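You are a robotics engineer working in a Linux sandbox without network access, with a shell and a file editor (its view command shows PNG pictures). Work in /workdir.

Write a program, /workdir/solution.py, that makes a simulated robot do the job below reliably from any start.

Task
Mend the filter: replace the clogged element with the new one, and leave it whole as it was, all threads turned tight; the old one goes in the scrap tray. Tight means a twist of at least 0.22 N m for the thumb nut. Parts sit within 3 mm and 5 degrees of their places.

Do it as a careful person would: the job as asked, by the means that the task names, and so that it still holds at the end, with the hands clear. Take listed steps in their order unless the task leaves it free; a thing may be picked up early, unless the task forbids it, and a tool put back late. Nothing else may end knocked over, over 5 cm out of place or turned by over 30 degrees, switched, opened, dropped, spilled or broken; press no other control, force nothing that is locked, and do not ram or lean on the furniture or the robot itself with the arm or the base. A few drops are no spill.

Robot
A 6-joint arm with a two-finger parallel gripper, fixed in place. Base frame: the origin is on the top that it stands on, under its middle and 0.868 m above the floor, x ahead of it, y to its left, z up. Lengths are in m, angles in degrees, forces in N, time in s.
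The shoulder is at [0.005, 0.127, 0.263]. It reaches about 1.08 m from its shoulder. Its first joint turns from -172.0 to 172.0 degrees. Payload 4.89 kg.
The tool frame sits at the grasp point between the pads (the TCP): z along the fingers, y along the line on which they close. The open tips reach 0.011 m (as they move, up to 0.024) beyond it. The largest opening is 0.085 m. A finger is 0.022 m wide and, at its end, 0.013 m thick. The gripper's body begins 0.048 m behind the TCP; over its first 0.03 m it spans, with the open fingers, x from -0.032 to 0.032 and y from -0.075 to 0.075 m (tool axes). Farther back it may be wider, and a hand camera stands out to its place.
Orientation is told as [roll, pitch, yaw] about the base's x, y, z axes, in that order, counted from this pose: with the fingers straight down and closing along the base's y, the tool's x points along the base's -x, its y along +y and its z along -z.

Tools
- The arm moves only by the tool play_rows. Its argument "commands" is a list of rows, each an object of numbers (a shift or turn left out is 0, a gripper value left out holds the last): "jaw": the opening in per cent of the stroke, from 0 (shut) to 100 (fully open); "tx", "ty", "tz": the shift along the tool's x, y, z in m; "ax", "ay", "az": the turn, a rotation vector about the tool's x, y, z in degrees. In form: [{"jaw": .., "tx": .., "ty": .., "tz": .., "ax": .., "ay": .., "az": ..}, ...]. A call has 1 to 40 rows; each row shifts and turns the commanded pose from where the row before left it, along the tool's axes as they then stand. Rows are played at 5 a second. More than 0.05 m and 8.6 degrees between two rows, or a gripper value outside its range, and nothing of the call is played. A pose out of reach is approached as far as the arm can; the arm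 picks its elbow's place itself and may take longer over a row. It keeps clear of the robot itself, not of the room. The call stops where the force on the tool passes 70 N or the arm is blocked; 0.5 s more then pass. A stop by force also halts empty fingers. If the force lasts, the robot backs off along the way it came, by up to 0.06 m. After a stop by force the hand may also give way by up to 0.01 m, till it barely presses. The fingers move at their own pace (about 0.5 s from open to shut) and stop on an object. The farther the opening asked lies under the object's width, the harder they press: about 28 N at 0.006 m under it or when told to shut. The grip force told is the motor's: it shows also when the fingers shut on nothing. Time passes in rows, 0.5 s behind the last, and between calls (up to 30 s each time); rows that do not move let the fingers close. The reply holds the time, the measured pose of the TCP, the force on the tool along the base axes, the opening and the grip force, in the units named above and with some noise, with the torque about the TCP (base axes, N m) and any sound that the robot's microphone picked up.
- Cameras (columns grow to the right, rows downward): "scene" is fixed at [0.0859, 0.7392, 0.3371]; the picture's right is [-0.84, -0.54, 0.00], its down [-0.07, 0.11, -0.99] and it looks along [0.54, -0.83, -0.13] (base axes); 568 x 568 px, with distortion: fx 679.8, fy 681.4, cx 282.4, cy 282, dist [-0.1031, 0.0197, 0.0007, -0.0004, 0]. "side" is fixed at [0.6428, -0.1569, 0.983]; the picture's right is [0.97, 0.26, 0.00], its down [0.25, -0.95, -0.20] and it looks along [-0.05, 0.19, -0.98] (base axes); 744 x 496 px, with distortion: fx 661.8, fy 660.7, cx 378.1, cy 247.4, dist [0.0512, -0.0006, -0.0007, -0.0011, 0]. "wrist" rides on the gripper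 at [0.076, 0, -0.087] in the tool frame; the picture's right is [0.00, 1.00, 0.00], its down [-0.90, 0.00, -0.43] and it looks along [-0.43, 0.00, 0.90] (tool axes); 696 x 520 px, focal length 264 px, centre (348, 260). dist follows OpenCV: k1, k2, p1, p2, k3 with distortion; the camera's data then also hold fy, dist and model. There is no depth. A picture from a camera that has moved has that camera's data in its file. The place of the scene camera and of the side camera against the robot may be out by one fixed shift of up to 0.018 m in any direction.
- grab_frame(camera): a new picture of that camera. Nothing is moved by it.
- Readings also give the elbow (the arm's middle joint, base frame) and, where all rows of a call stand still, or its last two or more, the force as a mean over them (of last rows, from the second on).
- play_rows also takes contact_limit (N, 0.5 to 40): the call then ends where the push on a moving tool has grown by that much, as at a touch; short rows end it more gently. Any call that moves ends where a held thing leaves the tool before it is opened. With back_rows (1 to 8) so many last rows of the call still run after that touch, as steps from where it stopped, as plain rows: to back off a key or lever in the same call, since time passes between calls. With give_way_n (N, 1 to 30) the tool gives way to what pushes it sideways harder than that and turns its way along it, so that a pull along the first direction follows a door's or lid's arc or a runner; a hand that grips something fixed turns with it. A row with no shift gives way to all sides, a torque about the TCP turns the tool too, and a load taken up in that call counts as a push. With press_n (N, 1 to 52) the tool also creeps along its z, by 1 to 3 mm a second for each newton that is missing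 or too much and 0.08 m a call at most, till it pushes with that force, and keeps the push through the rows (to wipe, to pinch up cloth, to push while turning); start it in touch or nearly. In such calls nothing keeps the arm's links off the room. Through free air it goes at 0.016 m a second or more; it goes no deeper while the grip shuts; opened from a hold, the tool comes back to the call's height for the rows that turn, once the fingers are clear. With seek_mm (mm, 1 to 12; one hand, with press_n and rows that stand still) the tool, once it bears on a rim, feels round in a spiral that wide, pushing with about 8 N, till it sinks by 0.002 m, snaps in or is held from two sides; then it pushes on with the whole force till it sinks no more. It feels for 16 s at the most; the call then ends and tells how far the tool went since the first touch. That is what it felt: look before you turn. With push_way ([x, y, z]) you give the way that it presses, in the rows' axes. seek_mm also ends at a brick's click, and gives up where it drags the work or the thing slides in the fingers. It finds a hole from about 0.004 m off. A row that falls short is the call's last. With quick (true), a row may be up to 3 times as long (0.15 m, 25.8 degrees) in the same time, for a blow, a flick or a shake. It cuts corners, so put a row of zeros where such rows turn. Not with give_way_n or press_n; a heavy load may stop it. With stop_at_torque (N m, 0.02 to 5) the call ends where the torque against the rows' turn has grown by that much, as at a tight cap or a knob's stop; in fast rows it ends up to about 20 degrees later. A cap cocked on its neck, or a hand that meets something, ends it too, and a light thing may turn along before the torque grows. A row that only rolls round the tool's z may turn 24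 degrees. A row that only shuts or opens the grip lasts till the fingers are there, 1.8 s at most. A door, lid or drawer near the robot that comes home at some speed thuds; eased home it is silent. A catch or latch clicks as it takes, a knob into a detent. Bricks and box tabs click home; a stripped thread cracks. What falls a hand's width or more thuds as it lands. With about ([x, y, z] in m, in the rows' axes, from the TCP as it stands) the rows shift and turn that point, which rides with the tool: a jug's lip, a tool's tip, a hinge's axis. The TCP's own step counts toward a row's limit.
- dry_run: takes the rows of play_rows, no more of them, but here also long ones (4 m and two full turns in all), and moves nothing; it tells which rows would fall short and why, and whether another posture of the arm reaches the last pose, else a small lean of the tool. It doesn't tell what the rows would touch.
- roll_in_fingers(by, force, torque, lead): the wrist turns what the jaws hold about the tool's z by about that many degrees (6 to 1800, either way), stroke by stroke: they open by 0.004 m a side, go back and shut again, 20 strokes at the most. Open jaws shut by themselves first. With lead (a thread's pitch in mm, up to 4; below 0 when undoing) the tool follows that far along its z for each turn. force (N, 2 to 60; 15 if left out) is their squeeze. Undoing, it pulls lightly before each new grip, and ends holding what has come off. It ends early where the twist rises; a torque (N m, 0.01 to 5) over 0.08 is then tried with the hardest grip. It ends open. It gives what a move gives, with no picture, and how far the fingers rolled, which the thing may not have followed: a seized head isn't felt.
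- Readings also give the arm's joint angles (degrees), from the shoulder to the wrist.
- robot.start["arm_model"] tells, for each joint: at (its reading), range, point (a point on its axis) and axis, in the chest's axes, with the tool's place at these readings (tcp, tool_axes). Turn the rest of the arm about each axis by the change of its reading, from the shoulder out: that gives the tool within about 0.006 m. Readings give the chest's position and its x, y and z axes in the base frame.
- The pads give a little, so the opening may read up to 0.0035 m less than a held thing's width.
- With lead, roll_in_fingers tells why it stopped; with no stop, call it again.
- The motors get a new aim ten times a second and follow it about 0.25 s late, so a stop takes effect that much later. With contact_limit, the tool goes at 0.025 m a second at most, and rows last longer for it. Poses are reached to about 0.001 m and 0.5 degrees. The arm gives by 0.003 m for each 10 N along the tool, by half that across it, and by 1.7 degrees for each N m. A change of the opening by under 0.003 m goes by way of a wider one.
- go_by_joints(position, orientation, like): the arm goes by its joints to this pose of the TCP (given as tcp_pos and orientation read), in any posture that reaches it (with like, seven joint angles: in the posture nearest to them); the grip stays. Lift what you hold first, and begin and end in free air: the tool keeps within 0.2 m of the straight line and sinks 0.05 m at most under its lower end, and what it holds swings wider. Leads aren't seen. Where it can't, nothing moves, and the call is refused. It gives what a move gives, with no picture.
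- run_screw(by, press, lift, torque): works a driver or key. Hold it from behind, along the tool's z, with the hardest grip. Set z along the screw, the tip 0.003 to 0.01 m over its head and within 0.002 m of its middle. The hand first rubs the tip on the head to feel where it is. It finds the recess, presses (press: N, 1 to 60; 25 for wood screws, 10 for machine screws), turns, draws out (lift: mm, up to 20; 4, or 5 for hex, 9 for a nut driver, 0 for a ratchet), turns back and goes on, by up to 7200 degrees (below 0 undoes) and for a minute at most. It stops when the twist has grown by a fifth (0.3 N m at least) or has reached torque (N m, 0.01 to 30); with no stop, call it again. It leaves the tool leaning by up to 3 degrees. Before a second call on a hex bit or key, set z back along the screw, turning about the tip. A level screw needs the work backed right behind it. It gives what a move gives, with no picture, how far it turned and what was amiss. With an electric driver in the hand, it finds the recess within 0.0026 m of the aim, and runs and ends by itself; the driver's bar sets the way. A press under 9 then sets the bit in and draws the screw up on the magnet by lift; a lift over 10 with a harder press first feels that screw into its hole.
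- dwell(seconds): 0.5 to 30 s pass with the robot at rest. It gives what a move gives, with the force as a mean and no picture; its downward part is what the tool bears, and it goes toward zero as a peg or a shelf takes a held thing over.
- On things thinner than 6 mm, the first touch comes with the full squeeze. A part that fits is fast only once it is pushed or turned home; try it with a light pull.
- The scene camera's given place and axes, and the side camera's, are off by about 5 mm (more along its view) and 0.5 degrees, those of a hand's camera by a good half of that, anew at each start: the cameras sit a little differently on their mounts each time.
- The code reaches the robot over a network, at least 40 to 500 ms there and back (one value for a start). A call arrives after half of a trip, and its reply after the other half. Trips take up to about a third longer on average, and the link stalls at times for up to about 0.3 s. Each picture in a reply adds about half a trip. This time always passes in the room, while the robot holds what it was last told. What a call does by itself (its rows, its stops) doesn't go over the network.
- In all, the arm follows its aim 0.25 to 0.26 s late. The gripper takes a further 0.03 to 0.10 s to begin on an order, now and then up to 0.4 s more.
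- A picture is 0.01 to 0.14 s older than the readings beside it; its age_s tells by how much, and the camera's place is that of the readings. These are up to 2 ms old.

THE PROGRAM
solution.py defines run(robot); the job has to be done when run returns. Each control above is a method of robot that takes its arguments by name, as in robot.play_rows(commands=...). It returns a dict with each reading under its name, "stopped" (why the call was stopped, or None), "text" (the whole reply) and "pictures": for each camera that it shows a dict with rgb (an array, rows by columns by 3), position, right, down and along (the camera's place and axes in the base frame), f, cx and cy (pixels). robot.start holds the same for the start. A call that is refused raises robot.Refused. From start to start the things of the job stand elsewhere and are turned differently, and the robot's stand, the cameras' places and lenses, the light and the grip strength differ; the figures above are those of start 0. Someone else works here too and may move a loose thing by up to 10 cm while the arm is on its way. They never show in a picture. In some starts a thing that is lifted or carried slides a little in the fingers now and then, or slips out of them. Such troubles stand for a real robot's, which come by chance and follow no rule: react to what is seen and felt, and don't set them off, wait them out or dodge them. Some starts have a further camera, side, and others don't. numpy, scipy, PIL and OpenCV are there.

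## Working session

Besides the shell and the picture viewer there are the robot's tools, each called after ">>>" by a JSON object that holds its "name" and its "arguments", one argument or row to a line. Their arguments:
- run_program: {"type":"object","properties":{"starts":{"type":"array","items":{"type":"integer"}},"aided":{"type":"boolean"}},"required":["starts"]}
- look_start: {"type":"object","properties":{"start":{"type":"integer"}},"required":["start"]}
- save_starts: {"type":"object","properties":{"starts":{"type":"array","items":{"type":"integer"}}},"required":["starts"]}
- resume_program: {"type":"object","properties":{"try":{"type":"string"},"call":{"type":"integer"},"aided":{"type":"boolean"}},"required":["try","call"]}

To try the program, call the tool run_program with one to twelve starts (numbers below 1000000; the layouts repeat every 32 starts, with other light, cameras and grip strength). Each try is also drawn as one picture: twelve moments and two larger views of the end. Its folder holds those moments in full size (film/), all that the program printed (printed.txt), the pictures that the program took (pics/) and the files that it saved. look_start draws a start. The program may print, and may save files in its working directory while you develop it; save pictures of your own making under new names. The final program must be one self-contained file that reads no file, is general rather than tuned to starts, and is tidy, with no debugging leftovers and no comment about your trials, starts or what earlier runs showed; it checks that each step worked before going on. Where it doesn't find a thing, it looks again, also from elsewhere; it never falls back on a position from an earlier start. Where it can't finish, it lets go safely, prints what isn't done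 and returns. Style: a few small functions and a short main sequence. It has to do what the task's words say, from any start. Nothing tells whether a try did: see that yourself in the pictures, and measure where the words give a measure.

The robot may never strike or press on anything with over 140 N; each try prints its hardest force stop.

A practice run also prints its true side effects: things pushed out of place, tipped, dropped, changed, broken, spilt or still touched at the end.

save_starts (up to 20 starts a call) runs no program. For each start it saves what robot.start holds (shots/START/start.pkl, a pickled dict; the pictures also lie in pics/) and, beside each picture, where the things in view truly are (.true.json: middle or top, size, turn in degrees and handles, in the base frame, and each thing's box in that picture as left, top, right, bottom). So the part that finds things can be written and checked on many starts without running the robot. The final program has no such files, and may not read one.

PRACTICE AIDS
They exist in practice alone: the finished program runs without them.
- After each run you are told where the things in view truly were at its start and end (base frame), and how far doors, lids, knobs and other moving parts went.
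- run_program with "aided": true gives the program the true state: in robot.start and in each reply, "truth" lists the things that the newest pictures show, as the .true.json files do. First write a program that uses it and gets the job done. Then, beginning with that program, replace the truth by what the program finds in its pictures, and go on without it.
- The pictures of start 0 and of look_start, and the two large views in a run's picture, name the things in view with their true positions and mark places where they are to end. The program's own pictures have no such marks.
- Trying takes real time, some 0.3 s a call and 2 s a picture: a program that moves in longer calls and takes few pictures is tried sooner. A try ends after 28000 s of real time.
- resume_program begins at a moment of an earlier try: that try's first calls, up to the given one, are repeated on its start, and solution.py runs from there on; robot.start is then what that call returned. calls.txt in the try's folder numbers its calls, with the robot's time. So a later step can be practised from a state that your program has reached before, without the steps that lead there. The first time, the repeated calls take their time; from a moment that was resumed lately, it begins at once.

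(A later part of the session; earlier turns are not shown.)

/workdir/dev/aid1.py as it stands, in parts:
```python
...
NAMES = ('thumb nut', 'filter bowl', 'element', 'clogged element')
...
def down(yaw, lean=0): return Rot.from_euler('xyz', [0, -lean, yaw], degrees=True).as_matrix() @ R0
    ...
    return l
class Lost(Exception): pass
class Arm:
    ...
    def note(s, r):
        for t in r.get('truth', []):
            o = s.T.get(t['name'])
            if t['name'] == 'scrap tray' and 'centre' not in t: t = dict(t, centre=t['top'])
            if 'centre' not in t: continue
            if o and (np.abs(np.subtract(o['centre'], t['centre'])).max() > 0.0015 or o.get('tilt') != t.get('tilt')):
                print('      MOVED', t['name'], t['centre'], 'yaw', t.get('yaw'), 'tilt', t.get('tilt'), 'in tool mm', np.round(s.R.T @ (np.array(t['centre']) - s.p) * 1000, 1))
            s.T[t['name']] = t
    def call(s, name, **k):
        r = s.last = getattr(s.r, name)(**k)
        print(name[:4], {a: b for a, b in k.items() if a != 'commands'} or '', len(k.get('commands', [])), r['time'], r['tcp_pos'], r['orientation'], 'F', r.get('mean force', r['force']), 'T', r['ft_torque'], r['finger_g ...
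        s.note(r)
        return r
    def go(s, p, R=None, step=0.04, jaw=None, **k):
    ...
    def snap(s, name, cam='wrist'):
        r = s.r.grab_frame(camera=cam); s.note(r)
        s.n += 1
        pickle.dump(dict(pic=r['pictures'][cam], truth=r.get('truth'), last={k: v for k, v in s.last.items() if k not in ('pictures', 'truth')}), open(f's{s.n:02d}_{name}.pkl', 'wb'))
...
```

>>> {"name": "run_program", "arguments": {
  "starts": [1,5,6,9,11,14],
  "aided": true
}}

```text
start 1: the program ran to its end; ended at 152 s after 96 calls; force stops 0; side effects: none; picture: runs/008_start1/film.png
truly, at the start (base frame, m): element middle [0.455, -0.414, 0.027], turned -95.0 degrees; filter bowl middle [0.484, -0.506, 0.073], turned 135.0 degrees; thumb nut middle [0.484, -0.506, 0.116], turned 135.0 degrees; clogged element middle [0.484, -0.506, 0.067], turned 135.0 degrees; scrap tray top [0.608, -0.622, 0.004], turned 135.0 degrees
truly, at the end (base frame, m): element middle [0.455, -0.415, 0.027], turned -116.0 degrees; filter bowl middle [0.484, -0.661, 0.033], turned 132.0 degrees; thumb nut middle [0.364, -0.472, 0.011], turned -133.0 degrees; clogged element middle [0.61, -0.622, 0.031], turned 130.0 degrees; scrap tray top [0.608, -0.622, 0.004], turned 135.0 degrees; scrap tray middle [0.608, -0.622, 0.011], turned 135.0 degrees; sanding block middle [0.191, -0.516, 0.015], turned 139.0 degrees; chip brush middle [0.269, -0.658, 0.008], turned -135.0 degrees; outfeed tray middle [0.396, -0.75, 0.007], turned 135.0 degrees; top tool cabinet drawer middle [0.476, -0.535, -0.169], slid to 0.0 (shut 0.0, open 0.375); sponge middle [0.078, -0.403, 0.016]
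truly, parts that move: top tool cabinet drawer slides from 0 (shut) to 375 (open) mm: 0 at the start, 0 to 0 on the way, 0 at the end; second tool cabinet drawer slides from 0 (shut) to 375 (open) mm: 0 at the start, 0 to 0 on the way, 0 at the end; gauge lift lever turns from 0 (shut) to 50 (open) degrees: -0 at the start, -0 to -0 on the way, -0 at the end; gauge plunger slides from 0 (shut) to 26 (open) mm: -0 at the start, -0 to -0 on the way, -0 at the end
e in tool mm [-245.4   82.    85. ]
      MOVED scrap tray [0.608, -0.622, 0.011] yaw 135.0 tilt 0 in tool mm [-245.4   82.1   78. ]
play {'contact_limit': 6} 8 144.6 [0.4538, -0.4139, 0.0487] [0.1, 0.1, -72.4] F [0.3, -0.3, -0.8] T [0.0, 0.03, -0.01] 0.0637 0.0   
      MOVED scrap tray [0.608, -0.622, 0.004] yaw 135.0 tilt None in tool mm [-245.1   84.    44.4]
      MOVED scrap tray [0.608, -0.622, 0.011] yaw 135.0 tilt 0 in tool mm [-245.    84.    37.4]
play  2 145.8 [0.4535, -0.4137, 0.049] [0.1, 0.1, -72.4] F [0.07, 0.23, 0.4] T [-0.01, 0.01, -0.02] 0.0411 40.0   
      MOVED scrap tray [0.608, -0.622, 0.004] yaw 135.0 tilt None in tool mm [-245.3   84.2   44.7]
      MOVED scrap tray [0.608, -0.622, 0.011] yaw 135.0 tilt 0 in tool mm [-245.3   84.2   37.7]
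play  7 148.6 [0.454, -0.4149, 0.1794] [0.1, -0.1, -72.4] F [-0.5, 0.2, -0.5] T [-0.02, -0.01, 0.01] 0.0 31.8 thud  stopped in row 7: the held thing left the tool; the commanded pose is now the measured one
      MOVED scrap tray [0.608, -0.622, 0.004] yaw 135.0 tilt None in tool mm [-243.7   83.9  176. ]
      MOVED scrap tray [0.608, -0.622, 0.011] yaw 135.0 tilt 0 in tool mm [-243.7   83.9  169. ]
LOST stopped in row 7: the held thing left the tool; the commanded pose is now the measured one
dwel {'seconds': 2} 0 151.1 [0.454, -0.415, 0.1794] [0.1, -0.1, -72.4] F [-0.01, 0.03, -0.01] T [0.04, 0.0, -0.02] 0.0 32.9   
      MOVED scrap tray [0.608, -0.622, 0.004] yaw 135.0 tilt None in tool mm [-243.6   83.9  176. ]
      MOVED scrap tray [0.608, -0.622, 0.011] yaw 135.0 tilt 0 in tool mm [-243.6   83.9  169. ]
      MOVED scrap tray [0.608, -0.622, 0.004] yaw 135.0 tilt None in tool mm [-243.6   83.9  176. ]
      MOVED scrap tray [0.608, -0.622, 0.011] yaw 135.0 tilt 0 in tool mm [-243.6   83.9  169. ]
play  2 152.2 [0.4544, -0.4112, 0.2533] [-0.1, -0.1, -72.3] F [0.5, 0.9, 0.2] T [0.02, 0.0, -0.01] 0.0849 0.0   
      MOVED scrap tray [0.608, -0.622, 0.004] yaw 135.0 tilt None in tool mm [-247.1   82.7  249.6]
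      MOVED scrap tray [0.608, -0.622, 0.011] yaw 135.0 tilt 0 in tool mm [-247.1   82.7  242.6]
      MOVED scrap tray [0.608, -0.622, 0.004] yaw 135.0 tilt None in tool mm [-247.1   82.7  249.6]
      MOVED scrap tray [0.608, -0.622, 0.011] yaw 135.0 tilt 0 in tool mm [-247.1   82.7  242.6]
      MOVED scrap tray [0.608, -0.622, 0.004] yaw 135.0 tilt None in tool mm [-247.1   82.7  249.6]
      MOVED scrap tray [0.608, -0.622, 0.011] yaw 135.0 tilt 0 in tool mm [-247.1   82.7  242.6]

start 5: the program ran to its end; ended at 297 s after 155 calls; force stops 0; side effects: none; picture: runs/008_start5/film.png
truly, at the start (base frame, m): element middle [0.567, -0.491, 0.027], turned -49.0 degrees; filter bowl middle [0.484, -0.506, 0.073], turned 135.0 degrees; thumb nut middle [0.484, -0.506, 0.116], turned 135.0 degrees; clogged element middle [0.484, -0.506, 0.067], turned 135.0 degrees; scrap tray top [0.608, -0.622, 0.004], turned 135.0 degrees; gauge lift lever middle [0.05, -0.646, 0.148], turned to -0.0 degrees (shut 0.0, open 50.0); sanding block middle [0.191, -0.516, 0.015], turned 139.0 degrees; chip brush middle [0.269, -0.658, 0.008], turned -135.0 degrees; gauge plunger middle [0.071, -0.693, 0.069], slid to -0.0 (shut 0.0, open 0.026); sponge middle [0.078, -0.403, 0.016]; outfeed tray middle [0.396, -0.75, 0.007], turned 135.0 degrees
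truly, at the end (base frame, m): element middle [0.485, -0.505, 0.067], turned -50.0 degrees; filter bowl middle [0.485, -0.505, 0.073], turned 134.0 degrees; thumb nut middle [0.484, -0.506, 0.116], turned -159.0 degrees; clogged element middle [0.608, -0.622, 0.031], turned 134.0 degrees; scrap tray top [0.608, -0.622, 0.004], turned 135.0 degrees; scrap tray middle [0.608, -0.622, 0.011], turned 135.0 degrees; outfeed tray middle [0.396, -0.75, 0.007], turned 135.0 degrees; chip brush middle [0.269, -0.658, 0.008], turned -135.0 degrees; sanding block middle [0.191, -0.516, 0.015], turned 139.0 degrees; engraved plate middle [0.449, -0.803, 0.008], turned 136.0 degrees; top tool cabinet drawer middle [0.476, -0.535, -0.169], slid to 0.0 (shut 0.0, open 0.375); black plate middle [0.542, -0.895, 0.008], turned 135.0 degrees
truly, parts that move: gauge lift lever turns from 0 (shut) to 50 (open) degrees: -0 at the start, -0 to -0 on the way, -0 at the end; gauge plunger slides from 0 (shut) to 26 (open) mm: -0 at the start, -0 to -0 on the way, -0 at the end; top tool cabinet drawer slides from 0 (shut) to 375 (open) mm: 0 at the start, 0 to 0 on the way, 0 at the end
, -0.2, 1.6] T [0.05, 0.05, 0.03] 0.0344 34.5   
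      MOVED scrap tray [0.608, -0.622, 0.004] yaw 135.0 tilt None in tool mm [167.5  33.4 129.3]
      MOVED scrap tray [0.608, -0.622, 0.011] yaw 135.0 tilt 0 in tool mm [167.6  33.4 122.3]
play  2 254.0 [0.4836, -0.5047, 0.133] [-0.1, 0.1, 147.5] F [0.0, -0.24, 0.23] T [-0.01, 0.02, -0.01] 0.0469 0.0   
      MOVED scrap tray [0.608, -0.622, 0.004] yaw 135.0 tilt None in tool mm [167.7  32.3 129.2]
      MOVED scrap tray [0.608, -0.622, 0.011] yaw 135.0 tilt 0 in tool mm [167.7  32.3 122.2]
play  13 257.2 [0.484, -0.5064, 0.1321] [-0.1, 0.0, 88.2] F [-0.1, 0.4, 0.8] T [-0.01, 0.04, 0.02] 0.0469 0.0   
      MOVED scrap tray [0.608, -0.622, 0.004] yaw 135.0 tilt None in tool mm [ 111.6 -127.3  128.3]
      MOVED scrap tray [0.608, -0.622, 0.011] yaw 135.0 tilt 0 in tool mm [ 111.6 -127.4  121.3]
play  2 258.2 [0.4839, -0.5064, 0.1319] [0.1, -0.1, 88.1] F [0.0, 0.17, 0.24] T [0.02, 0.0, 0.01] 0.0469 0.0   
      MOVED scrap tray [0.608, -0.622, 0.004] yaw 135.0 tilt None in tool mm [ 111.6 -128.1  127.5]
      MOVED scrap tray [0.608, -0.622, 0.011] yaw 135.0 tilt 0 in tool mm [ 111.6 -128.1  120.5]
play  7 260.2 [0.4838, -0.5064, 0.1318] [0.3, 0.0, -61.7] F [-1.0, -0.7, -0.6] T [0.03, 0.02, -0.02] 0.0469 0.2   
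      MOVED scrap tray [0.608, -0.622, 0.004] yaw 135.0 tilt None in tool mm [-160.7   53.9  128.1]
      MOVED scrap tray [0.608, -0.622, 0.011] yaw 135.0 tilt 0 in tool mm [-160.7   53.9  121.1]
roll {'by': 900, 'lead': 1.25, 'force': 20, 'torque': 0.33} 0 296.2 [0.4838, -0.5061, 0.1315] [0.3, -0.2, -25.7] F [0.26, 0.08, -0.05] T [0.0, -0.02, 0.01] 0.0494 0.0  383.0 the twist at the wrist rose to the torque asked for
      MOVED thumb nut [0.484, -0.506, 0.116] yaw -159.0 tilt 0 in tool mm [-0.1  0.1 15.5]
      MOVED scrap tray [0.608, -0.622, 0.004] yaw 135.0 tilt None in tool mm [-161.7  -51.2  127.8]
      MOVED scrap tray [0.608, -0.622, 0.011] yaw 135.0 tilt 0 in tool mm [-161.8  -51.2  120.8]
play  2 297.2 [0.4836, -0.5045, 0.2002] [0.3, -0.2, -25.7] F [-0.2, -0.1, 0.8] T [0.01, 0.0, -0.03] 0.0494 0.1   
      MOVED scrap tray [0.608, -0.622, 0.004] yaw 135.0 tilt None in tool mm [-162.4  -53.   196.5]
      MOVED scrap tray [0.608, -0.622, 0.011] yaw 135.0 tilt 0 in tool mm [-162.4  -52.9  189.5]
      MOVED scrap tray [0.608, -0.622, 0.004] yaw 135.0 tilt None in tool mm [-162.4  -53.   196.5]
      MOVED scrap tray [0.608, -0.622, 0.011] yaw 135.0 tilt 0 in tool mm [-162.4  -52.9  189.5]

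start 6: the program ran to its end; ended at 299 s after 155 calls; force stops 0; side effects: none; picture: runs/008_start6/film.png
truly, at the start (base frame, m): element middle [0.112, 0.654, 0.027], turned -148.0 degrees; filter bowl middle [0.015, 0.7, 0.073], turned -90.0 degrees; thumb nut middle [0.015, 0.7, 0.116], turned -90.0 degrees; clogged element middle [0.015, 0.7, 0.067], turned -90.0 degrees; scrap tray top [0.01, 0.87, 0.004], turned -90.0 degrees; gauge lift lever middle [0.421, 0.492, 0.148], turned to -0.0 degrees (shut 0.0, open 50.0); gauge plunger middle [0.44, 0.54, 0.069], slid to -0.0 (shut 0.0, open 0.026); sanding block middle [0.23, 0.5, 0.015], turned -86.0 degrees; chip brush middle [0.275, 0.655, 0.008], turned 0.0 degrees; sponge middle [0.23, 0.34, 0.016]; bench scale tare button middle [0.374, 0.265, 0.019], slid to -0.0 (shut 0.0, open 0.002); bench scale middle [0.46, 0.32, 0.009], turned -90.0 degrees; engraving bit middle [0.46, 0.754, 0.032], turned -90.0 degrees; emergency stop middle [0.601, 0.717, 0.1], slid to 0.0 (shut 0.0, open 0.008)
truly, at the end (base frame, m): element middle [0.015, 0.701, 0.067], turned -148.0 degrees; filter bowl middle [0.015, 0.7, 0.073], turned -90.0 degrees; thumb nut middle [0.015, 0.7, 0.116], turned -27.0 degrees; clogged element middle [0.01, 0.87, 0.031], turned -89.0 degrees; scrap tray top [0.01, 0.87, 0.004], turned -90.0 degrees; scrap tray middle [0.01, 0.87, 0.011], turned -90.0 degrees; outfeed tray middle [0.25, 0.81, 0.007], turned -90.0 degrees; chip brush middle [0.275, 0.655, 0.008], turned 0.0 degrees; sanding block middle [0.23, 0.5, 0.015], turned -86.0 degrees; engraved plate middle [0.25, 0.885, 0.008], turned -89.0 degrees; top tool cabinet drawer middle [0.042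, 0.715, -0.169], slid to 0.0 (shut 0.0, open 0.375); black plate middle [0.25, 1.016, 0.008], turned -90.0 degrees
truly, parts that move: gauge lift lever turns from 0 (shut) to 50 (open) degrees: -0 at the start, -0 to -0 on the way, -0 at the end; gauge plunger slides from 0 (shut) to 26 (open) mm: -0 at the start, -0 to -0 on the way, -0 at the end; bench scale tare button slides from 0 (shut) to 2 (open) mm: -0 at the start, -0 to -0 on the way, -0 at the end; emergency stop slides from 0 (shut) to 8 (open) mm: 0 at the start, 0 to 0 on the way, 0 at the end; top tool cabinet drawer slides from 0 (shut) to 375 (open) mm: 0 at the start, 0 to 0 on the way, 0 at the end
5} 13 254.1 [0.0159, 0.6993, 0.1305] [0.0, -0.1, -67.6] F [0.6, -1.1, 2.8] T [0.0, 0.02, 0.02] 0.0337 30.3   
      MOVED scrap tray [0.01, 0.87, 0.004] yaw -90.0 tilt None in tool mm [160.3  59.6 126.2]
      MOVED scrap tray [0.01, 0.87, 0.011] yaw -90.0 tilt 0 in tool mm [160.3  59.6 119.2]
play  2 255.3 [0.0158, 0.6992, 0.1301] [0.1, -0.1, -67.1] F [0.04, -0.14, 0.73] T [0.02, 0.0, 0.02] 0.047 0.1   
      MOVED scrap tray [0.01, 0.87, 0.004] yaw -90.0 tilt None in tool mm [159.8  60.9 125.9]
      MOVED scrap tray [0.01, 0.87, 0.011] yaw -90.0 tilt 0 in tool mm [159.8  60.9 118.9]
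play  13 258.5 [0.0158, 0.6994, 0.13] [-0.5, 0.0, -126.9] F [0.4, -1.0, -0.5] T [-0.01, -0.01, -0.03] 0.047 0.1   
      MOVED scrap tray [0.01, 0.87, 0.004] yaw -90.0 tilt None in tool mm [ 132.9 -106.   126.9]
      MOVED scrap tray [0.01, 0.87, 0.011] yaw -90.0 tilt 0 in tool mm [ 132.9 -106.   119.9]
play  2 259.5 [0.0155, 0.6993, 0.131] [-0.4, 0.0, -127.3] F [0.08, 0.24, 0.15] T [0.01, 0.01, 0.03] 0.047 0.2   
      MOVED scrap tray [0.01, 0.87, 0.004] yaw -90.0 tilt None in tool mm [ 132.5 -106.9  127.7]
      MOVED scrap tray [0.01, 0.87, 0.011] yaw -90.0 tilt 0 in tool mm [ 132.5 -107.   120.7]
play  7 261.5 [0.0151, 0.699, 0.1307] [0.0, 0.3, 82.2] F [-1.0, -0.9, 0.1] T [-0.01, 0.02, 0.0] 0.047 0.0   
      MOVED scrap tray [0.01, 0.87, 0.004] yaw -90.0 tilt None in tool mm [-169.4   28.3  125.8]
      MOVED scrap tray [0.01, 0.87, 0.011] yaw -90.0 tilt 0 in tool mm [-169.4   28.3  118.8]
roll {'by': 900, 'lead': 1.25, 'force': 20, 'torque': 0.33} 0 298.2 [0.0151, 0.701, 0.1299] [0.1, -0.4, 81.7] F [-0.1, -0.05, -0.17] T [-0.03, 0.0, -0.01] 0.0509 0.2  405.0 the twist at the wrist rose to the torque asked for
      MOVED thumb nut [0.015, 0.7, 0.116] yaw -27.0 tilt 0 in tool mm [ 1.1 -0.1 13.9]
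      MOVED scrap tray [0.01, 0.87, 0.004] yaw -90.0 tilt None in tool mm [-165.6   29.2  127.1]
      MOVED scrap tray [0.01, 0.87, 0.011] yaw -90.0 tilt 0 in tool mm [-165.7   29.2  120.1]
play  2 299.2 [0.0135, 0.6995, 0.2017] [0.1, -0.4, 81.7] F [-0.9, -0.1, -0.2] T [0.03, 0.0, 0.01] 0.0509 0.1   
      MOVED scrap tray [0.01, 0.87, 0.004] yaw -90.0 tilt None in tool mm [-166.8   27.7  198.9]
      MOVED scrap tray [0.01, 0.87, 0.011] yaw -90.0 tilt 0 in tool mm [-166.9   27.7  191.9]
      MOVED scrap tray [0.01, 0.87, 0.004] yaw -90.0 tilt None in tool mm [-166.8   27.7  198.9]
      MOVED scrap tray [0.01, 0.87, 0.011] yaw -90.0 tilt 0 in tool mm [-166.9   27.7  191.9]

start 9: the program ran to its end; ended at 298 s after 155 calls; force stops 0; side effects: none; picture: runs/008_start9/film.png
truly, at the start (base frame, m): element middle [1.043, -0.025, 0.027], turned 21.0 degrees; filter bowl middle [0.8, 0.015, 0.073], turned 0.0 degrees; thumb nut middle [0.8, 0.015, 0.116], turned 0.0 degrees; clogged element middle [0.8, 0.015, 0.067], turned 0.0 degrees; scrap tray top [0.63, 0.01, 0.004], turned 0.0 degrees; scrap tray middle [0.63, 0.01, 0.011], turned 0.0 degrees; engraved plate middle [0.615, 0.25, 0.008], turned 1.0 degrees; black plate middle [0.484, 0.25, 0.008], turned 0.0 degrees; black plate middle [0.41, 0.25, 0.008], turned -2.0 degrees; outfeed tray middle [0.69, 0.25, 0.007], turned 0.0 degrees; infeed tray middle [0.41, 0.25, 0.007], turned 0.0 degrees; black plate middle [0.335, 0.25, 0.008], turned 1.0 degrees
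truly, at the end (base frame, m): element middle [0.8, 0.015, 0.067], turned 21.0 degrees; filter bowl middle [0.799, 0.015, 0.073], turned 0.0 degrees; thumb nut middle [0.8, 0.015, 0.116], turned 60.0 degrees; clogged element middle [0.631, 0.009, 0.031], turned 1.0 degrees; scrap tray top [0.63, 0.01, 0.004], turned 0.0 degrees; scrap tray middle [0.63, 0.01, 0.011], turned 0.0 degrees; outfeed tray middle [0.69, 0.25, 0.007], turned 0.0 degrees; chip brush middle [0.845, 0.275, 0.008], turned 90.0 degrees; sanding block middle [1.0, 0.23, 0.015], turned 4.0 degrees; engraved plate middle [0.615, 0.25, 0.008], turned 1.0 degrees; top tool cabinet drawer middle [0.785, 0.041, -0.169], slid to 0.0 (shut 0.0, open 0.375); black plate middle [0.484, 0.25, 0.008], turned 0.0 degrees
truly, parts that move: top tool cabinet drawer slides from 0 (shut) to 375 (open) mm: 0 at the start, 0 to 0 on the way, 0 at the end; second tool cabinet drawer slides from 0 (shut) to 375 (open) mm: 0 at the start, 0 to 0 on the way, 0 at the end; gauge lift lever turns from 0 (shut) to 50 (open) degrees: -0 at the start, -0 to -0 on the way, -0 at the end; gauge plunger slides from 0 (shut) to 26 (open) mm: -0 at the start, -0 to -0 on the way, -0 at the end; bench scale tare button slides from 0 (shut) to 2 (open) mm: -0 at the start, -0 to -0 on the way, -0 at the end
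11.8  120.9]
play {'stop_at_torque': 0.15} 13 253.4 [0.8011, 0.0151, 0.1307] [-0.1, 0.2, -159.5] F [1.1, 2.0, 0.4] T [0.1, 0.05, 0.07] 0.0331 42.3   
      MOVED scrap tray [0.63, 0.01, 0.004] yaw 0.0 tilt None in tool mm [-162.5  -54.9  126.2]
      MOVED scrap tray [0.63, 0.01, 0.011] yaw 0.0 tilt 0 in tool mm [-162.5  -54.9  119.2]
play  2 254.6 [0.8011, 0.0148, 0.1306] [0.3, 0.0, -159.5] F [-0.15, 0.07, -0.08] T [0.01, -0.01, -0.02] 0.047 0.2   
      MOVED scrap tray [0.63, 0.01, 0.004] yaw 0.0 tilt None in tool mm [-161.9  -56.1  126.3]
      MOVED scrap tray [0.63, 0.01, 0.011] yaw 0.0 tilt 0 in tool mm [-161.9  -56.   119.3]
play  13 257.8 [0.8008, 0.0164, 0.1309] [0.3, 0.1, 140.7] F [-0.1, 0.8, 0.3] T [0.02, 0.03, 0.0] 0.047 0.0   
      MOVED scrap tray [0.63, 0.01, 0.004] yaw 0.0 tilt None in tool mm [-128.3  112.5  127.3]
      MOVED scrap tray [0.63, 0.01, 0.011] yaw 0.0 tilt 0 in tool mm [-128.3  112.5  120.3]
play  2 258.8 [0.8008, 0.0164, 0.1308] [0.3, 0.1, 140.7] F [-0.17, -0.11, 0.04] T [0.02, 0.0, -0.02] 0.047 0.2   
      MOVED scrap tray [0.63, 0.01, 0.004] yaw 0.0 tilt None in tool mm [-128.3  112.5  127.2]
      MOVED scrap tray [0.63, 0.01, 0.011] yaw 0.0 tilt 0 in tool mm [-128.3  112.5  120.2]
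play  7 260.8 [0.8007, 0.0163, 0.1311] [-0.1, 0.1, -9.3] F [0.2, 0.8, -0.4] T [-0.02, 0.02, 0.02] 0.047 0.0   
      MOVED scrap tray [0.63, 0.01, 0.004] yaw 0.0 tilt None in tool mm [167.2 -33.6 127.5]
      MOVED scrap tray [0.63, 0.01, 0.011] yaw 0.0 tilt 0 in tool mm [167.2 -33.6 120.5]
roll {'by': 900, 'lead': 1.25, 'force': 20, 'torque': 0.33} 0 296.4 [0.8003, 0.0164, 0.1311] [-0.3, -0.1, 17.0] F [-0.09, 0.21, 0.03] T [0.0, -0.01, -0.03] 0.0506 0.0  384.0 the twist at the wrist rose to the torque asked for
      MOVED thumb nut [0.8, 0.015, 0.116] yaw 60.0 tilt 0 in tool mm [ 0.7 -1.2 15.1]
      MOVED scrap tray [0.63, 0.01, 0.004] yaw 0.0 tilt None in tool mm [165.   44.3 126.6]
      MOVED scrap tray [0.63, 0.01, 0.011] yaw 0.0 tilt 0 in tool mm [164.9  44.3 119.6]
play  2 297.4 [0.7993, 0.0143, 0.1978] [-0.3, -0.1, 17.0] F [-0.6, -0.6, -0.3] T [0.0, 0.02, -0.01] 0.0506 0.1   
      MOVED scrap tray [0.63, 0.01, 0.004] yaw 0.0 tilt None in tool mm [163.5  46.4 193.3]
      MOVED scrap tray [0.63, 0.01, 0.011] yaw 0.0 tilt 0 in tool mm [163.5  46.4 186.3]
      MOVED scrap tray [0.63, 0.01, 0.004] yaw 0.0 tilt None in tool mm [163.5  46.4 193.3]
      MOVED scrap tray [0.63, 0.01, 0.011] yaw 0.0 tilt 0 in tool mm [163.5  46.4 186.3]

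start 11: the program ran to its end; ended at 9 s after 6 calls; force stops 0; side effects: none; picture: runs/008_start11/film.png
truly, at the start (base frame, m): element middle [0.857, -0.071, 0.027], turned -176.0 degrees; filter bowl middle [0.8, 0.015, 0.073], turned 0.0 degrees; thumb nut middle [0.8, 0.015, 0.116], turned 0.0 degrees; clogged element middle [0.8, 0.015, 0.067], turned 0.0 degrees; scrap tray top [0.63, 0.01, 0.004], turned 0.0 degrees; black plate middle [0.41, 0.25, 0.008], turned -2.0 degrees; infeed tray middle [0.41, 0.25, 0.007], turned 0.0 degrees; black plate middle [0.484, 0.25, 0.008], turned 0.0 degrees; black plate middle [0.335, 0.25, 0.008], turned 1.0 degrees; engraved plate middle [0.615, 0.25, 0.008], turned 1.0 degrees; buffer tray middle [0.48, 0.44, 0.007], turned 0.0 degrees; outfeed tray middle [0.69, 0.25, 0.007], turned 0.0 degrees; scrap tray middle [0.63, 0.01, 0.011], turned 0.0 degrees
truly, at the end (base frame, m): element middle [0.857, -0.071, 0.027], turned -176.0 degrees; filter bowl middle [0.8, 0.015, 0.073], turned 0.0 degrees; thumb nut middle [0.8, 0.015, 0.116], turned 0.0 degrees; clogged element middle [0.8, 0.015, 0.067], turned 0.0 degrees; scrap tray top [0.63, 0.01, 0.004], turned 0.0 degrees; scrap tray middle [0.63, 0.01, 0.011], turned 0.0 degrees; engraved plate middle [0.615, 0.25, 0.008], turned 1.0 degrees; outfeed tray middle [0.69, 0.25, 0.007], turned 0.0 degrees; black plate middle [0.484, 0.25, 0.008], turned 0.0 degrees; black plate middle [0.41, 0.25, 0.008], turned -2.0 degrees; infeed tray middle [0.41, 0.25, 0.007], turned 0.0 degrees; chip brush middle [0.845, 0.275, 0.008], turned 90.0 degrees; black plate middle [0.335, 0.25, 0.008], turned 1.0 degrees; engraving bit middle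 [0.682, 0.46, 0.032], turned 0.0 degrees; engraving bit middle [0.714, 0.46, 0.032], turned 0.0 degrees; engraving bit middle [0.746, 0.46, 0.032], turned 0.0 degrees
. ]
      MOVED black plate [0.484, 0.25, 0.008] yaw 0.0 tilt 0 in tool mm [133.7 156.8 298.2]
      MOVED black plate [0.41, 0.25, 0.008] yaw -2.0 tilt 0 in tool mm [207.7 157.4 299.1]
      MOVED black plate [0.335, 0.25, 0.008] yaw 1.0 tilt 0 in tool mm [282.7 157.9 300.1]
play  2 7.6 [0.6219, 0.0916, 0.2492] [0.1, 0.8, 0.4] F [0.6, -0.4, -0.1] T [0.04, 0.0, -0.01] 0.0849 0.0   
      MOVED scrap tray [0.63, 0.01, 0.004] yaw 0.0 tilt None in tool mm [-11.  -82.1 244.9]
      MOVED scrap tray [0.63, 0.01, 0.011] yaw 0.0 tilt 0 in tool mm [-10.9 -82.1 237.9]
      MOVED black plate [0.484, 0.25, 0.008] yaw 0.0 tilt 0 in tool mm [133.4 158.9 243.4]
      MOVED black plate [0.41, 0.25, 0.008] yaw -2.0 tilt 0 in tool mm [207.4 159.4 244.4]
      MOVED black plate [0.335, 0.25, 0.008] yaw 1.0 tilt 0 in tool mm [282.4 160.  245.4]
      MOVED engraving bit [0.714, 0.46, 0.032] yaw 0.0 tilt 0 in tool mm [-97.7 367.4 216.5]
      MOVED engraving bit [0.746, 0.46, 0.032] yaw 0.0 tilt 0 in tool mm [-129.7  367.1  216.1]
      MOVED scrap tray [0.63, 0.01, 0.004] yaw 0.0 tilt None in tool mm [-11.  -82.1 244.9]
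      MOVED scrap tray [0.63, 0.01, 0.011] yaw 0.0 tilt 0 in tool mm [-10.9 -82.1 237.9]
      MOVED black plate [0.484, 0.25, 0.008] yaw 0.0 tilt 0 in tool mm [133.4 158.9 243.4]
      MOVED black plate [0.41, 0.25, 0.008] yaw -2.0 tilt 0 in tool mm [207.4 159.4 244.4]
      MOVED black plate [0.335, 0.25, 0.008] yaw 1.0 tilt 0 in tool mm [282.4 160.  245.4]
      MOVED engraving bit [0.682, 0.46, 0.032] yaw 0.0 tilt 0 in tool mm [-65.7 367.6 216.9]
      MOVED engraving bit [0.714, 0.46, 0.032] yaw 0.0 tilt 0 in tool mm [-97.7 367.4 216.5]
      MOVED engraving bit [0.746, 0.46, 0.032] yaw 0.0 tilt 0 in tool mm [-129.7  367.1  216.1]
      MOVED scrap tray [0.63, 0.01, 0.004] yaw 0.0 tilt None in tool mm [-11.  -82.1 244.9]
      MOVED scrap tray [0.63, 0.01, 0.011] yaw 0.0 tilt 0 in tool mm [-10.9 -82.1 237.9]
      MOVED black plate [0.484, 0.25, 0.008] yaw 0.0 tilt 0 in tool mm [133.4 158.9 243.4]
      MOVED black plate [0.41, 0.25, 0.008] yaw -2.0 tilt 0 in tool mm [207.4 159.4 244.4]
      MOVED black plate [0.335, 0.25, 0.008] yaw 1.0 tilt 0 in tool mm [282.4 160.  245.4]
      MOVED engraving bit [0.682, 0.46, 0.032] yaw 0.0 tilt 0 in tool mm [-65.7 367.6 216.9]
      MOVED engraving bit [0.714, 0.46, 0.032] yaw 0.0 tilt 0 in tool mm [-97.7 367.4 216.5]
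      MOVED engraving bit [0.746, 0.46, 0.032] yaw 0.0 tilt 0 in tool mm [-129.7  367.1  216.1]

start 14: the program ran to its end; ended at 293 s after 155 calls; force stops 0; side effects: none; picture: runs/008_start14/film.png
truly, at the start (base frame, m): element middle [0.453, -0.041, 0.027], turned 61.0 degrees; filter bowl middle [0.6, -0.015, 0.073], turned -180.0 degrees; thumb nut middle [0.6, -0.015, 0.116], turned -180.0 degrees; clogged element middle [0.6, -0.015, 0.067], turned -180.0 degrees; scrap tray top [0.77, -0.01, 0.004], turned -180.0 degrees; gauge lift lever middle [0.392, -0.421, 0.148], turned to -0.0 degrees (shut 0.0, open 50.0); sanding block middle [0.4, -0.23, 0.015], turned -176.0 degrees; chip brush middle [0.555, -0.275, 0.008], turned -90.0 degrees; gauge plunger middle [0.44, -0.44, 0.069], slid to -0.0 (shut 0.0, open 0.026); sponge middle [0.24, -0.23, 0.016]
truly, at the end (base frame, m): element middle [0.6, -0.016, 0.067], turned 66.0 degrees; filter bowl middle [0.6, -0.015, 0.073], turned 179.0 degrees; thumb nut middle [0.6, -0.015, 0.116], turned -110.0 degrees; clogged element middle [0.768, -0.01, 0.031], turned 179.0 degrees; scrap tray top [0.77, -0.01, 0.004], turned 180.0 degrees; scrap tray middle [0.77, -0.01, 0.011], turned 180.0 degrees; outfeed tray middle [0.71, -0.25, 0.007], turned 180.0 degrees; chip brush middle [0.555, -0.275, 0.008], turned -90.0 degrees; sanding block middle [0.4, -0.23, 0.015], turned -176.0 degrees; engraved plate middle [0.785, -0.25, 0.008], turned -179.0 degrees; top tool cabinet drawer middle [0.615, -0.041, -0.169], slid to 0.0 (shut 0.0, open 0.375); black plate middle [0.916, -0.25, 0.008], turned -179.0 degrees
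truly, parts that move: gauge lift lever turns from 0 (shut) to 50 (open) degrees: -0 at the start, -0 to -0 on the way, -0 at the end; gauge plunger slides from 0 (shut) to 26 (open) mm: -0 at the start, -0 to -0 on the way, -0 at the end; top tool cabinet drawer slides from 0 (shut) to 375 (open) mm: 0 at the start, 0 to 0 on the way, 0 at the end; second tool cabinet drawer slides from 0 (shut) to 375 (open) mm: 0 at the start, 0 to 0 on the way, 0 at the end
0156, 0.1314] [-0.1, 0.0, -166.4] F [1.5, 2.4, 0.4] T [0.01, 0.01, -0.01] 0.0344 36.9   
      MOVED scrap tray [0.77, -0.01, 0.004] yaw 180.0 tilt None in tool mm [165.3  34.4 127.3]
      MOVED scrap tray [0.77, -0.01, 0.011] yaw 180.0 tilt 0 in tool mm [165.3  34.4 120.3]
play  2 251.9 [0.6009, -0.0148, 0.1325] [-0.1, 0.0, -166.2] F [0.16, 0.51, -0.26] T [0.0, -0.04, -0.02] 0.0466 0.0   
      MOVED scrap tray [0.77, -0.01, 0.004] yaw 180.0 tilt None in tool mm [165.4  35.9 128.4]
      MOVED scrap tray [0.77, -0.01, 0.011] yaw 180.0 tilt 0 in tool mm [165.4  35.9 121.4]
play  13 255.2 [0.6019, -0.015, 0.13] [0.2, -0.1, 134.3] F [-0.4, -0.4, -0.4] T [0.0, 0.02, 0.02] 0.0466 0.1   
      MOVED scrap tray [0.77, -0.01, 0.004] yaw 180.0 tilt None in tool mm [ 114.  -124.2  125.4]
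      MOVED scrap tray [0.77, -0.01, 0.011] yaw 180.0 tilt 0 in tool mm [ 114.  -124.2  118.4]
play  2 256.1 [0.6019, -0.015, 0.13] [0.2, -0.2, 134.0] F [0.13, 0.12, 0.11] T [0.02, -0.01, -0.01] 0.0466 0.0   
      MOVED scrap tray [0.77, -0.01, 0.004] yaw 180.0 tilt None in tool mm [ 113.6 -124.8  125.2]
      MOVED scrap tray [0.77, -0.01, 0.011] yaw 180.0 tilt 0 in tool mm [ 113.6 -124.8  118.2]
play  7 258.1 [0.6023, -0.0155, 0.1313] [-0.1, 0.0, -16.2] F [0.3, 0.5, 0.6] T [-0.02, -0.04, -0.02] 0.0466 0.1   
      MOVED scrap tray [0.77, -0.01, 0.004] yaw 180.0 tilt None in tool mm [-159.5   52.3  127.2]
      MOVED scrap tray [0.77, -0.01, 0.011] yaw 180.0 tilt 0 in tool mm [-159.5   52.3  120.2]
roll {'by': 900, 'lead': 1.25, 'force': 20, 'torque': 0.33} 0 292.0 [0.5994, -0.0155, 0.131] [0.0, 0.6, 20.9] F [0.07, 0.1, 0.05] T [0.02, 0.0, 0.01] 0.0491 0.0  359.0 the twist at the wrist rose to the torque asked for
      MOVED thumb nut [0.6, -0.015, 0.116] yaw -110.0 tilt 0 in tool mm [-0.9  0.3 15. ]
      MOVED scrap tray [0.77, -0.01, 0.004] yaw 180.0 tilt None in tool mm [-162.7  -55.7  125.3]
      MOVED scrap tray [0.77, -0.01, 0.011] yaw 180.0 tilt 0 in tool mm [-162.6  -55.7  118.3]
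play  2 293.0 [0.6013, -0.0155, 0.2024] [0.0, 0.5, 20.9] F [-0.8, 0.1, -0.1] T [0.01, 0.0, 0.02] 0.0491 0.0   
      MOVED scrap tray [0.77, -0.01, 0.004] yaw 180.0 tilt None in tool mm [-161.3  -55.   197. ]
      MOVED scrap tray [0.77, -0.01, 0.011] yaw 180.0 tilt 0 in tool mm [-161.2  -55.   190. ]
      MOVED scrap tray [0.77, -0.01, 0.004] yaw 180.0 tilt None in tool mm [-161.3  -55.   197. ]
      MOVED scrap tray [0.77, -0.01, 0.011] yaw 180.0 tilt 0 in tool mm [-161.2  -55.   190. ]
```

```bash
cd /workdir; ls runs
```

```text
002_start1
004_start0
005_start25
006_start25
007_start25
008_start1
008_start11
008_start14
008_start5
008_start6
008_start9
```

```bash
cd /workdir; grep -v 'MOVED \(scrap\|black\|engrav\)' runs/008_start11/printed.txt | cut -c1-250| head -4; for s in 1 5 9; do echo == $s; grep -v 'MOVED \(scrap\|black\|engrav\)' runs/008_start$s/printed.txt | grep 'MOVED\|foot\|LOST' | awk '/foot|LOST/{print;next} {l=$0; sub(/ *MOVED /,"",l); print "   " l}' | cut -c1-110 | awk 'NR>9' | head -40; done
```

```text
play  11 3.0 [0.6224, 0.0934, 0.3044] [0.2, 0.7, 0.4] F [-0.7, -0.6, 0.4] T [-0.01, 0.03, -0.01] 0.0849 0.1   stopped in row 8: the arm was blocked; the commanded pose is now the measured one
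LOST stopped in row 8: the arm was blocked; the commanded pose is now the measured one
dwel {'seconds': 2} 0 5.9 [0.6224, 0.0936, 0.3043] [0.1, 0.7, 0.4] F [-0.02, 0.0, 0.14] T [0.0, 0.01, 0.0] 0.0849 0.0   
play  2 7.6 [0.6219, 0.0916, 0.2492] [0.1, 0.8, 0.4] F [0.6, -0.4, -0.1] T [0.04, 0.0, -0.01] 0.0849 0.0   
== 1
   filter bowl [0.484, -0.663, 0.164] yaw 135.0 tilt 0 in tool mm [ 0.  -1.4 27.1]
   filter bowl [0.485, -0.663, 0.048] yaw 132.0 tilt 0 in tool mm [-0.2  0.5 28. ]
   filter bowl [0.484, -0.661, 0.033] yaw 132.0 tilt 0 in tool mm [-0.6  1.8 28.1]
   foot now [0.0, 0.066] want 0
   clogged element [0.484, -0.506, 0.157] yaw 134.0 tilt 0 in tool mm [-1.2 -0.1 22.1]
   clogged element [0.61, -0.62, 0.155] yaw 134.0 tilt 0 in tool mm [-1.   0.4 21.9]
   clogged element [0.609, -0.623, 0.051] yaw 130.0 tilt 0 in tool mm [ 0.2 -0.2 22.9]
   clogged element [0.61, -0.622, 0.031] yaw 130.0 tilt 0 in tool mm [ 0.9  1.3 21.3]
   foot now [0.004, 0.058] want 0.004
LOST stopped in row 7: the held thing left the tool; the commanded pose is now the measured one
== 5
   filter bowl [0.484, -0.506, 0.163] yaw 134.0 tilt 1 in tool mm [-0.2 -0.  26.6]
   filter bowl [0.482, -0.662, 0.163] yaw 134.0 tilt 0 in tool mm [ 1.6  0.6 27.1]
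   filter bowl [0.483, -0.661, 0.048] yaw 134.0 tilt 0 in tool mm [-0.  -0.4 26.9]
   filter bowl [0.483, -0.661, 0.033] yaw 134.0 tilt 0 in tool mm [ 0.2  0.8 26.6]
   foot now [0.0, 0.066] want 0
   clogged element [0.483, -0.507, 0.157] yaw 134.0 tilt 0 in tool mm [ 1.3 -0.7 23.3]
   clogged element [0.607, -0.62, 0.157] yaw 134.0 tilt 0 in tool mm [ 0.8  0.6 23.8]
   clogged element [0.608, -0.622, 0.046] yaw 134.0 tilt 0 in tool mm [ 1.1 -0.4 22.9]
   clogged element [0.608, -0.622, 0.031] yaw 134.0 tilt 0 in tool mm [ 0.3 -0.6 23.7]
   foot now [0.004, 0.058] want 0.004
   element [0.566, -0.492, 0.157] yaw -50.0 tilt 0 in tool mm [-0.5 -0.3 24. ]
   element [0.484, -0.507, 0.157] yaw -50.0 tilt 0 in tool mm [-0.6 -0.4 22.7]
   element [0.484, -0.505, 0.157] yaw -50.0 tilt 0 in tool mm [ 0.1 -0.4 22.4]
   element [0.485, -0.505, 0.067] yaw -50.0 tilt 0 in tool mm [-0.9  0.6 22.5]
   foot now [0.04, 0.094] want 0.04
   filter bowl [0.484, -0.661, 0.163] yaw 134.0 tilt 0 in tool mm [-0.   0.  27.8]
   filter bowl [0.482, -0.507, 0.163] yaw 134.0 tilt 0 in tool mm [ 0.  -0.9 26.9]
   filter bowl [0.484, -0.505, 0.162] yaw 134.0 tilt 0 in tool mm [ 0.7  0.1 28.1]
   filter bowl [0.485, -0.505, 0.073] yaw 134.0 tilt 0 in tool mm [-0.3 -0.9 27.9]
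   foot now [0.04, 0.106] want 0.04
   thumb nut [0.363, -0.472, 0.011] yaw -134.0 tilt 2 in tool mm [-0.5 -0.2 16.9]
   thumb nut [0.363, -0.472, 0.14] yaw -134.0 tilt 2 in tool mm [-0.7 -1.1 16.6]
   thumb nut [0.485, -0.507, 0.14] yaw -134.0 tilt 2 in tool mm [-0.9 -0.9 16. ]
   thumb nut [0.484, -0.506, 0.124] yaw -133.0 tilt 0 in tool mm [-1.6 -0.7 15.2]
   foot now [0.113, 0.135] want 0.1135
   thumb nut [0.484, -0.506, 0.116] yaw -159.0 tilt 0 in tool mm [-0.1  0.1 15.5]
== 9
   filter bowl [0.69, 0.125, 0.163] yaw 0.0 tilt 0 in tool mm [ 0.  -0.8 27.7]
   filter bowl [0.691, 0.124, 0.047] yaw 0.0 tilt 0 in tool mm [-1.  -0.5 28.2]
   filter bowl [0.691, 0.124, 0.033] yaw 0.0 tilt 0 in tool mm [-0.7 -1.2 28.2]
   foot now [0.0, 0.066] want 0
   clogged element [0.8, 0.015, 0.157] yaw 1.0 tilt 0 in tool mm [-1.6 -1.  21.2]
   clogged element [0.631, 0.01, 0.158] yaw 1.0 tilt 0 in tool mm [-0.4 -0.3 21.4]
   clogged element [0.631, 0.009, 0.048] yaw 1.0 tilt 0 in tool mm [-0.6  0.  22. ]
   clogged element [0.631, 0.009, 0.031] yaw 1.0 tilt 0 in tool mm [-0.5 -0.4 21.6]
   foot now [0.004, 0.058] want 0.004
   element [1.042, -0.026, 0.156] yaw 21.0 tilt 0 in tool mm [10.8 -0.  20.9]
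   element [0.799, 0.016, 0.157] yaw 21.0 tilt 0 in tool mm [10.5  0.8 21.2]
   element [0.801, 0.015, 0.157] yaw 21.0 tilt 0 in tool mm [ 8.8 -0.6 22.5]
   element [0.8, 0.015, 0.067] yaw 21.0 tilt 0 in tool mm [10.1 -0.2 21.8]
   foot now [0.04, 0.094] want 0.04
   filter bowl [0.691, 0.124, 0.163] yaw 0.0 tilt 0 in tool mm [-1.2 -0.1 27. ]
   filter bowl [0.801, 0.014, 0.163] yaw 0.0 tilt 0 in tool mm [-0.6  1.1 27.2]
   filter bowl [0.799, 0.015, 0.073] yaw 0.0 tilt 0 in tool mm [ 1.  -0.3 27.2]
   foot now [0.04, 0.106] want 0.04
   thumb nut [0.911, 0.075, 0.011] yaw 90.0 tilt 2 in tool mm [ 1.3 -0.8 15.9]
   thumb nut [0.91, 0.075, 0.14] yaw 90.0 tilt 2 in tool mm [ 1.4 -1.5 16.7]
   thumb nut [0.799, 0.013, 0.14] yaw 90.0 tilt 2 in tool mm [ 0.5  0.2 16.1]
   thumb nut [0.8, 0.015, 0.14] yaw 90.0 tilt 2 in tool mm [ 0.6 -0.  15.5]
   thumb nut [0.801, 0.015, 0.129] yaw 90.0 tilt 2 in tool mm [ 1.6 -1.7 15.9]
   foot now [0.117, 0.14] want 0.1135
   thumb nut [0.8, 0.015, 0.124] yaw 89.0 tilt 0 in tool mm [ 2.6 -1.1 21. ]
   thumb nut [0.8, 0.015, 0.116] yaw 60.0 tilt 0 in tool mm [ 0.7 -1.2 15.1]
```

View /workdir/runs/008_start11/film.png

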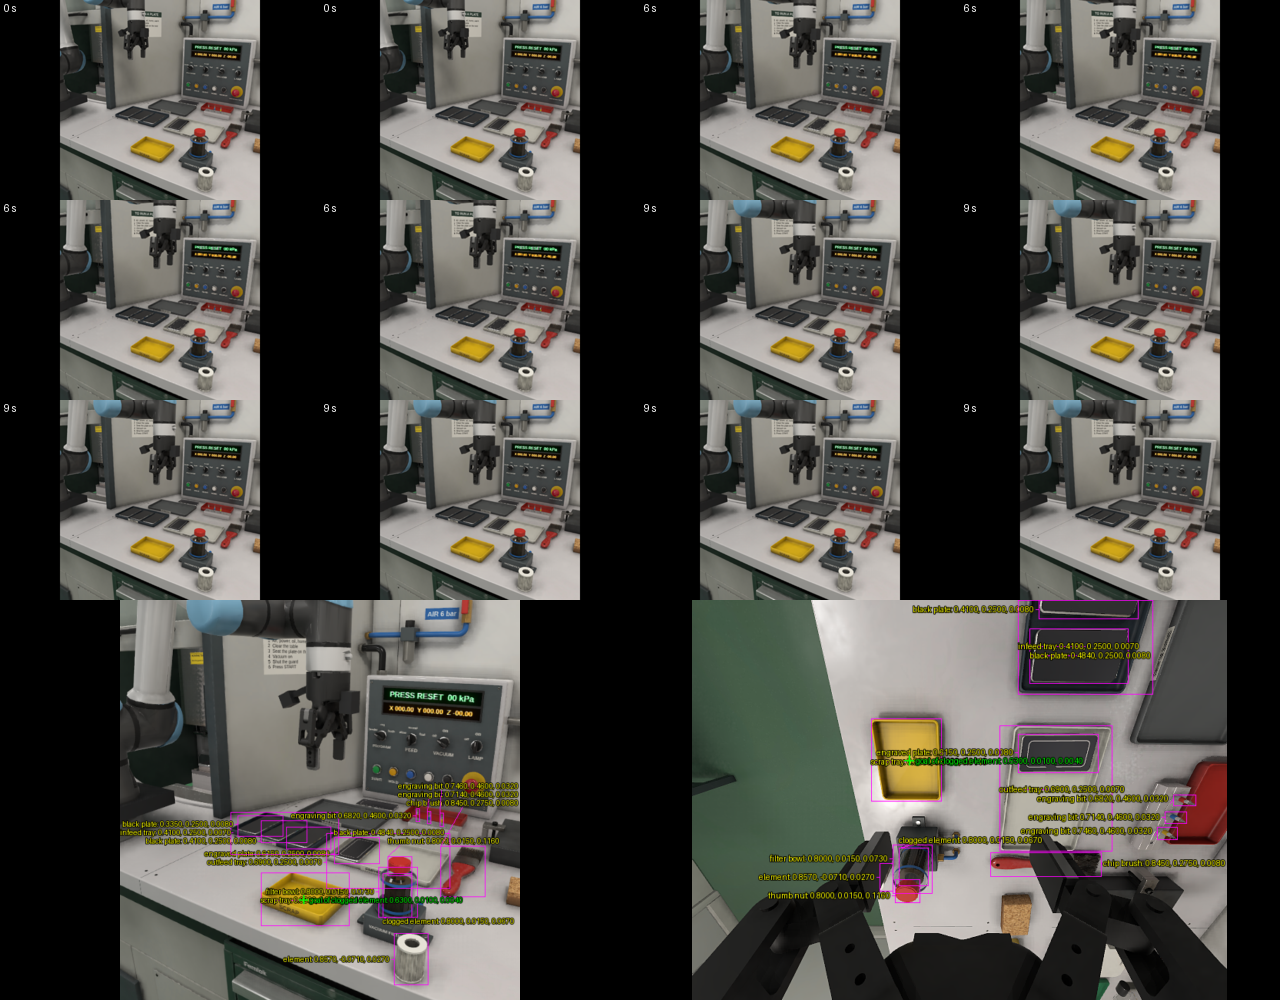

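```bash
cd /workdir; cat runs/008_start11/calls.txt; grep -v 'MOVED' runs/008_start9/printed.txt | cut -c1-200| head -3; python3 - <<'E'
import pickle,glob
for s in (9,11,13,16,18,22):
    d=pickle.load(open(f'shots/{s}/start.pkl','rb')); print(s,d['tcp_pos'],d['joint angles'],d['elbow'],d['chest position'])
for f in sorted(glob.glob('runs/008_start11/s*.pkl'))+sorted(glob.glob('runs/008_start9/s0[12]*.pkl')):
    d=pickle.load(open(f,'rb'))['last']; print(f,d['tcp_pos'],d['joint angles'],d['elbow'])
E
```

```text
1 3.0 s play_rows
2 5.9 s dwell
3 6.2 s grab_frame
4 7.6 s play_rows
5 8.0 s grab_frame
6 8.6 s grab_frame
play  7 2.0 [0.8017, 0.013, 0.302] [-0.1, 0.1, 1.0] F [-0.7, 0.1, 0.5] T [-0.02, -0.03, 0.02] 0.0851 0.0   
play  3 3.5 [0.7999, 0.0145, 0.1994] [-0.2, -0.1, 1.0] F [-0.2, -0.7, 0.4] T [0.01, -0.01, 0.01] 0.0851 0.0   
play  11 6.4 [0.7995, 0.0143, 0.151] [-0.1, 0.0, -83.9] F [-0.7, -0.3, -1.0] T [-0.02, 0.0, 0.0] 0.0851 0.2   
9 [0.5518, 0.1036, 0.3267] [-3.6, 1.6, 0.0, 106.0, 107.6, 90.0, -3.5] [0.0718, 0.0064, 0.6879] [0.0003, 0.0001, 0.2634]
11 [0.4195, 0.2048, 0.3076] [10.9, -10.5, 0.0, 120.1, 109.6, 90.0, 10.9] [-0.0187, -0.006, 0.6798] [-0.001, 0.001, 0.2626]
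13 [0.4348, 0.353, 0.3982] [28.2, 1.1, 0.0, 95.9, 97.0, 90.0, 28.2] [0.0627, 0.0089, 0.6869] [-0.0003, -0.0006, 0.2625]
16 [0.5324, -0.2618, 0.3309] [-43.4, 6.5, 0.0, 100.2, 106.7, 90.0, -43.4] [0.0969, -0.0296, 0.6843] [0.0001, 0.0011, 0.2627]
18 [0.5478, 0.1207, 0.2819] [-1.6, 3.7, 0.0, 110.9, 114.6, 90.0, -1.6] [0.0894, 0.0042, 0.6872] [-0.0002, 0.0009, 0.2632]
22 [0.4228, 0.3683, 0.3904] [30.4, 1.5, 0.0, 96.6, 98.1, 90.0, 30.4] [0.0648, 0.0117, 0.6886] [0.0005, 0.0006, 0.2641]
runs/008_start11/s01_lost.pkl [0.6224, 0.0936, 0.3043] [-4.2, 11.9, 0.0, 97.7, 109.0, 89.8, -4.7] [0.1476, 0.0009, 0.6808]
runs/008_start11/s02_lost.pkl [0.6219, 0.0916, 0.2492] [-4.4, 14.9, 0.0, 102.6, 116.8, 89.8, -4.9] [0.1654, -0.0029, 0.6754]
runs/008_start11/s03_lost_scene.pkl [0.6219, 0.0916, 0.2492] [-4.4, 14.9, 0.0, 102.6, 116.8, 89.8, -4.9] [0.1654, -0.0029, 0.6754]
runs/008_start9/s01_over.pkl [0.8017, 0.013, 0.302] [-9.3, 35.0, 0.0, 64.9, 99.8, 90.1, -10.3] [0.3021, -0.0329, 0.6118]
runs/008_start9/s02_cal.pkl [0.7999, 0.0145, 0.1994] [-9.2, 38.9, 0.0, 74.0, 112.9, 90.1, -10.3] [0.3237, -0.0349, 0.5961]
```

```bash
cd /workdir; python3 - <<'E'
s=open('dev/aid1.py').read()
s=s.replace("class Lost(Exception)","LOG = open('log.txt', 'w', buffering=1)\ndef log(*a): print(*a, file=LOG)\nclass Lost(Exception)")
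s=s.replace("print('      MOVED'","log('      MOVED'").replace("print(name[:4]","log(name[:4]")
s=s.replace("            if o and (np","            if o and t['name'] in NAMES and (np")
s=s.replace("r.get('heard', ''),","r['joint angles'], r.get('heard', ''),")
open('dev/aid1.py','w').write(s)
s=open('dev/p5.py').read().replace("print(","log(")
open('dev/p5.py','w').write(s)
E
cat > dev/p6.py <<'E'
def run(robot):
    a = Arm(robot)
    p0 = a.p; R = a.R
    for step in (0.04, 0.02, 0.04, 0.03):
        try: a.go([0.8, 0.015, 0.3], down(1), step=step)
        except Lost as e: log('LOST', e); a.snap('l', 'side')
        a.go(p0, R, step=0.02)
    for i in range(1, 12):
        a.go(p0 + (np.array([0.8, 0.015, 0.3]) - p0) * i / 11)
E
cat dev/aid1.py dev/p6.py > solution.py
```

```text
(no output)
```

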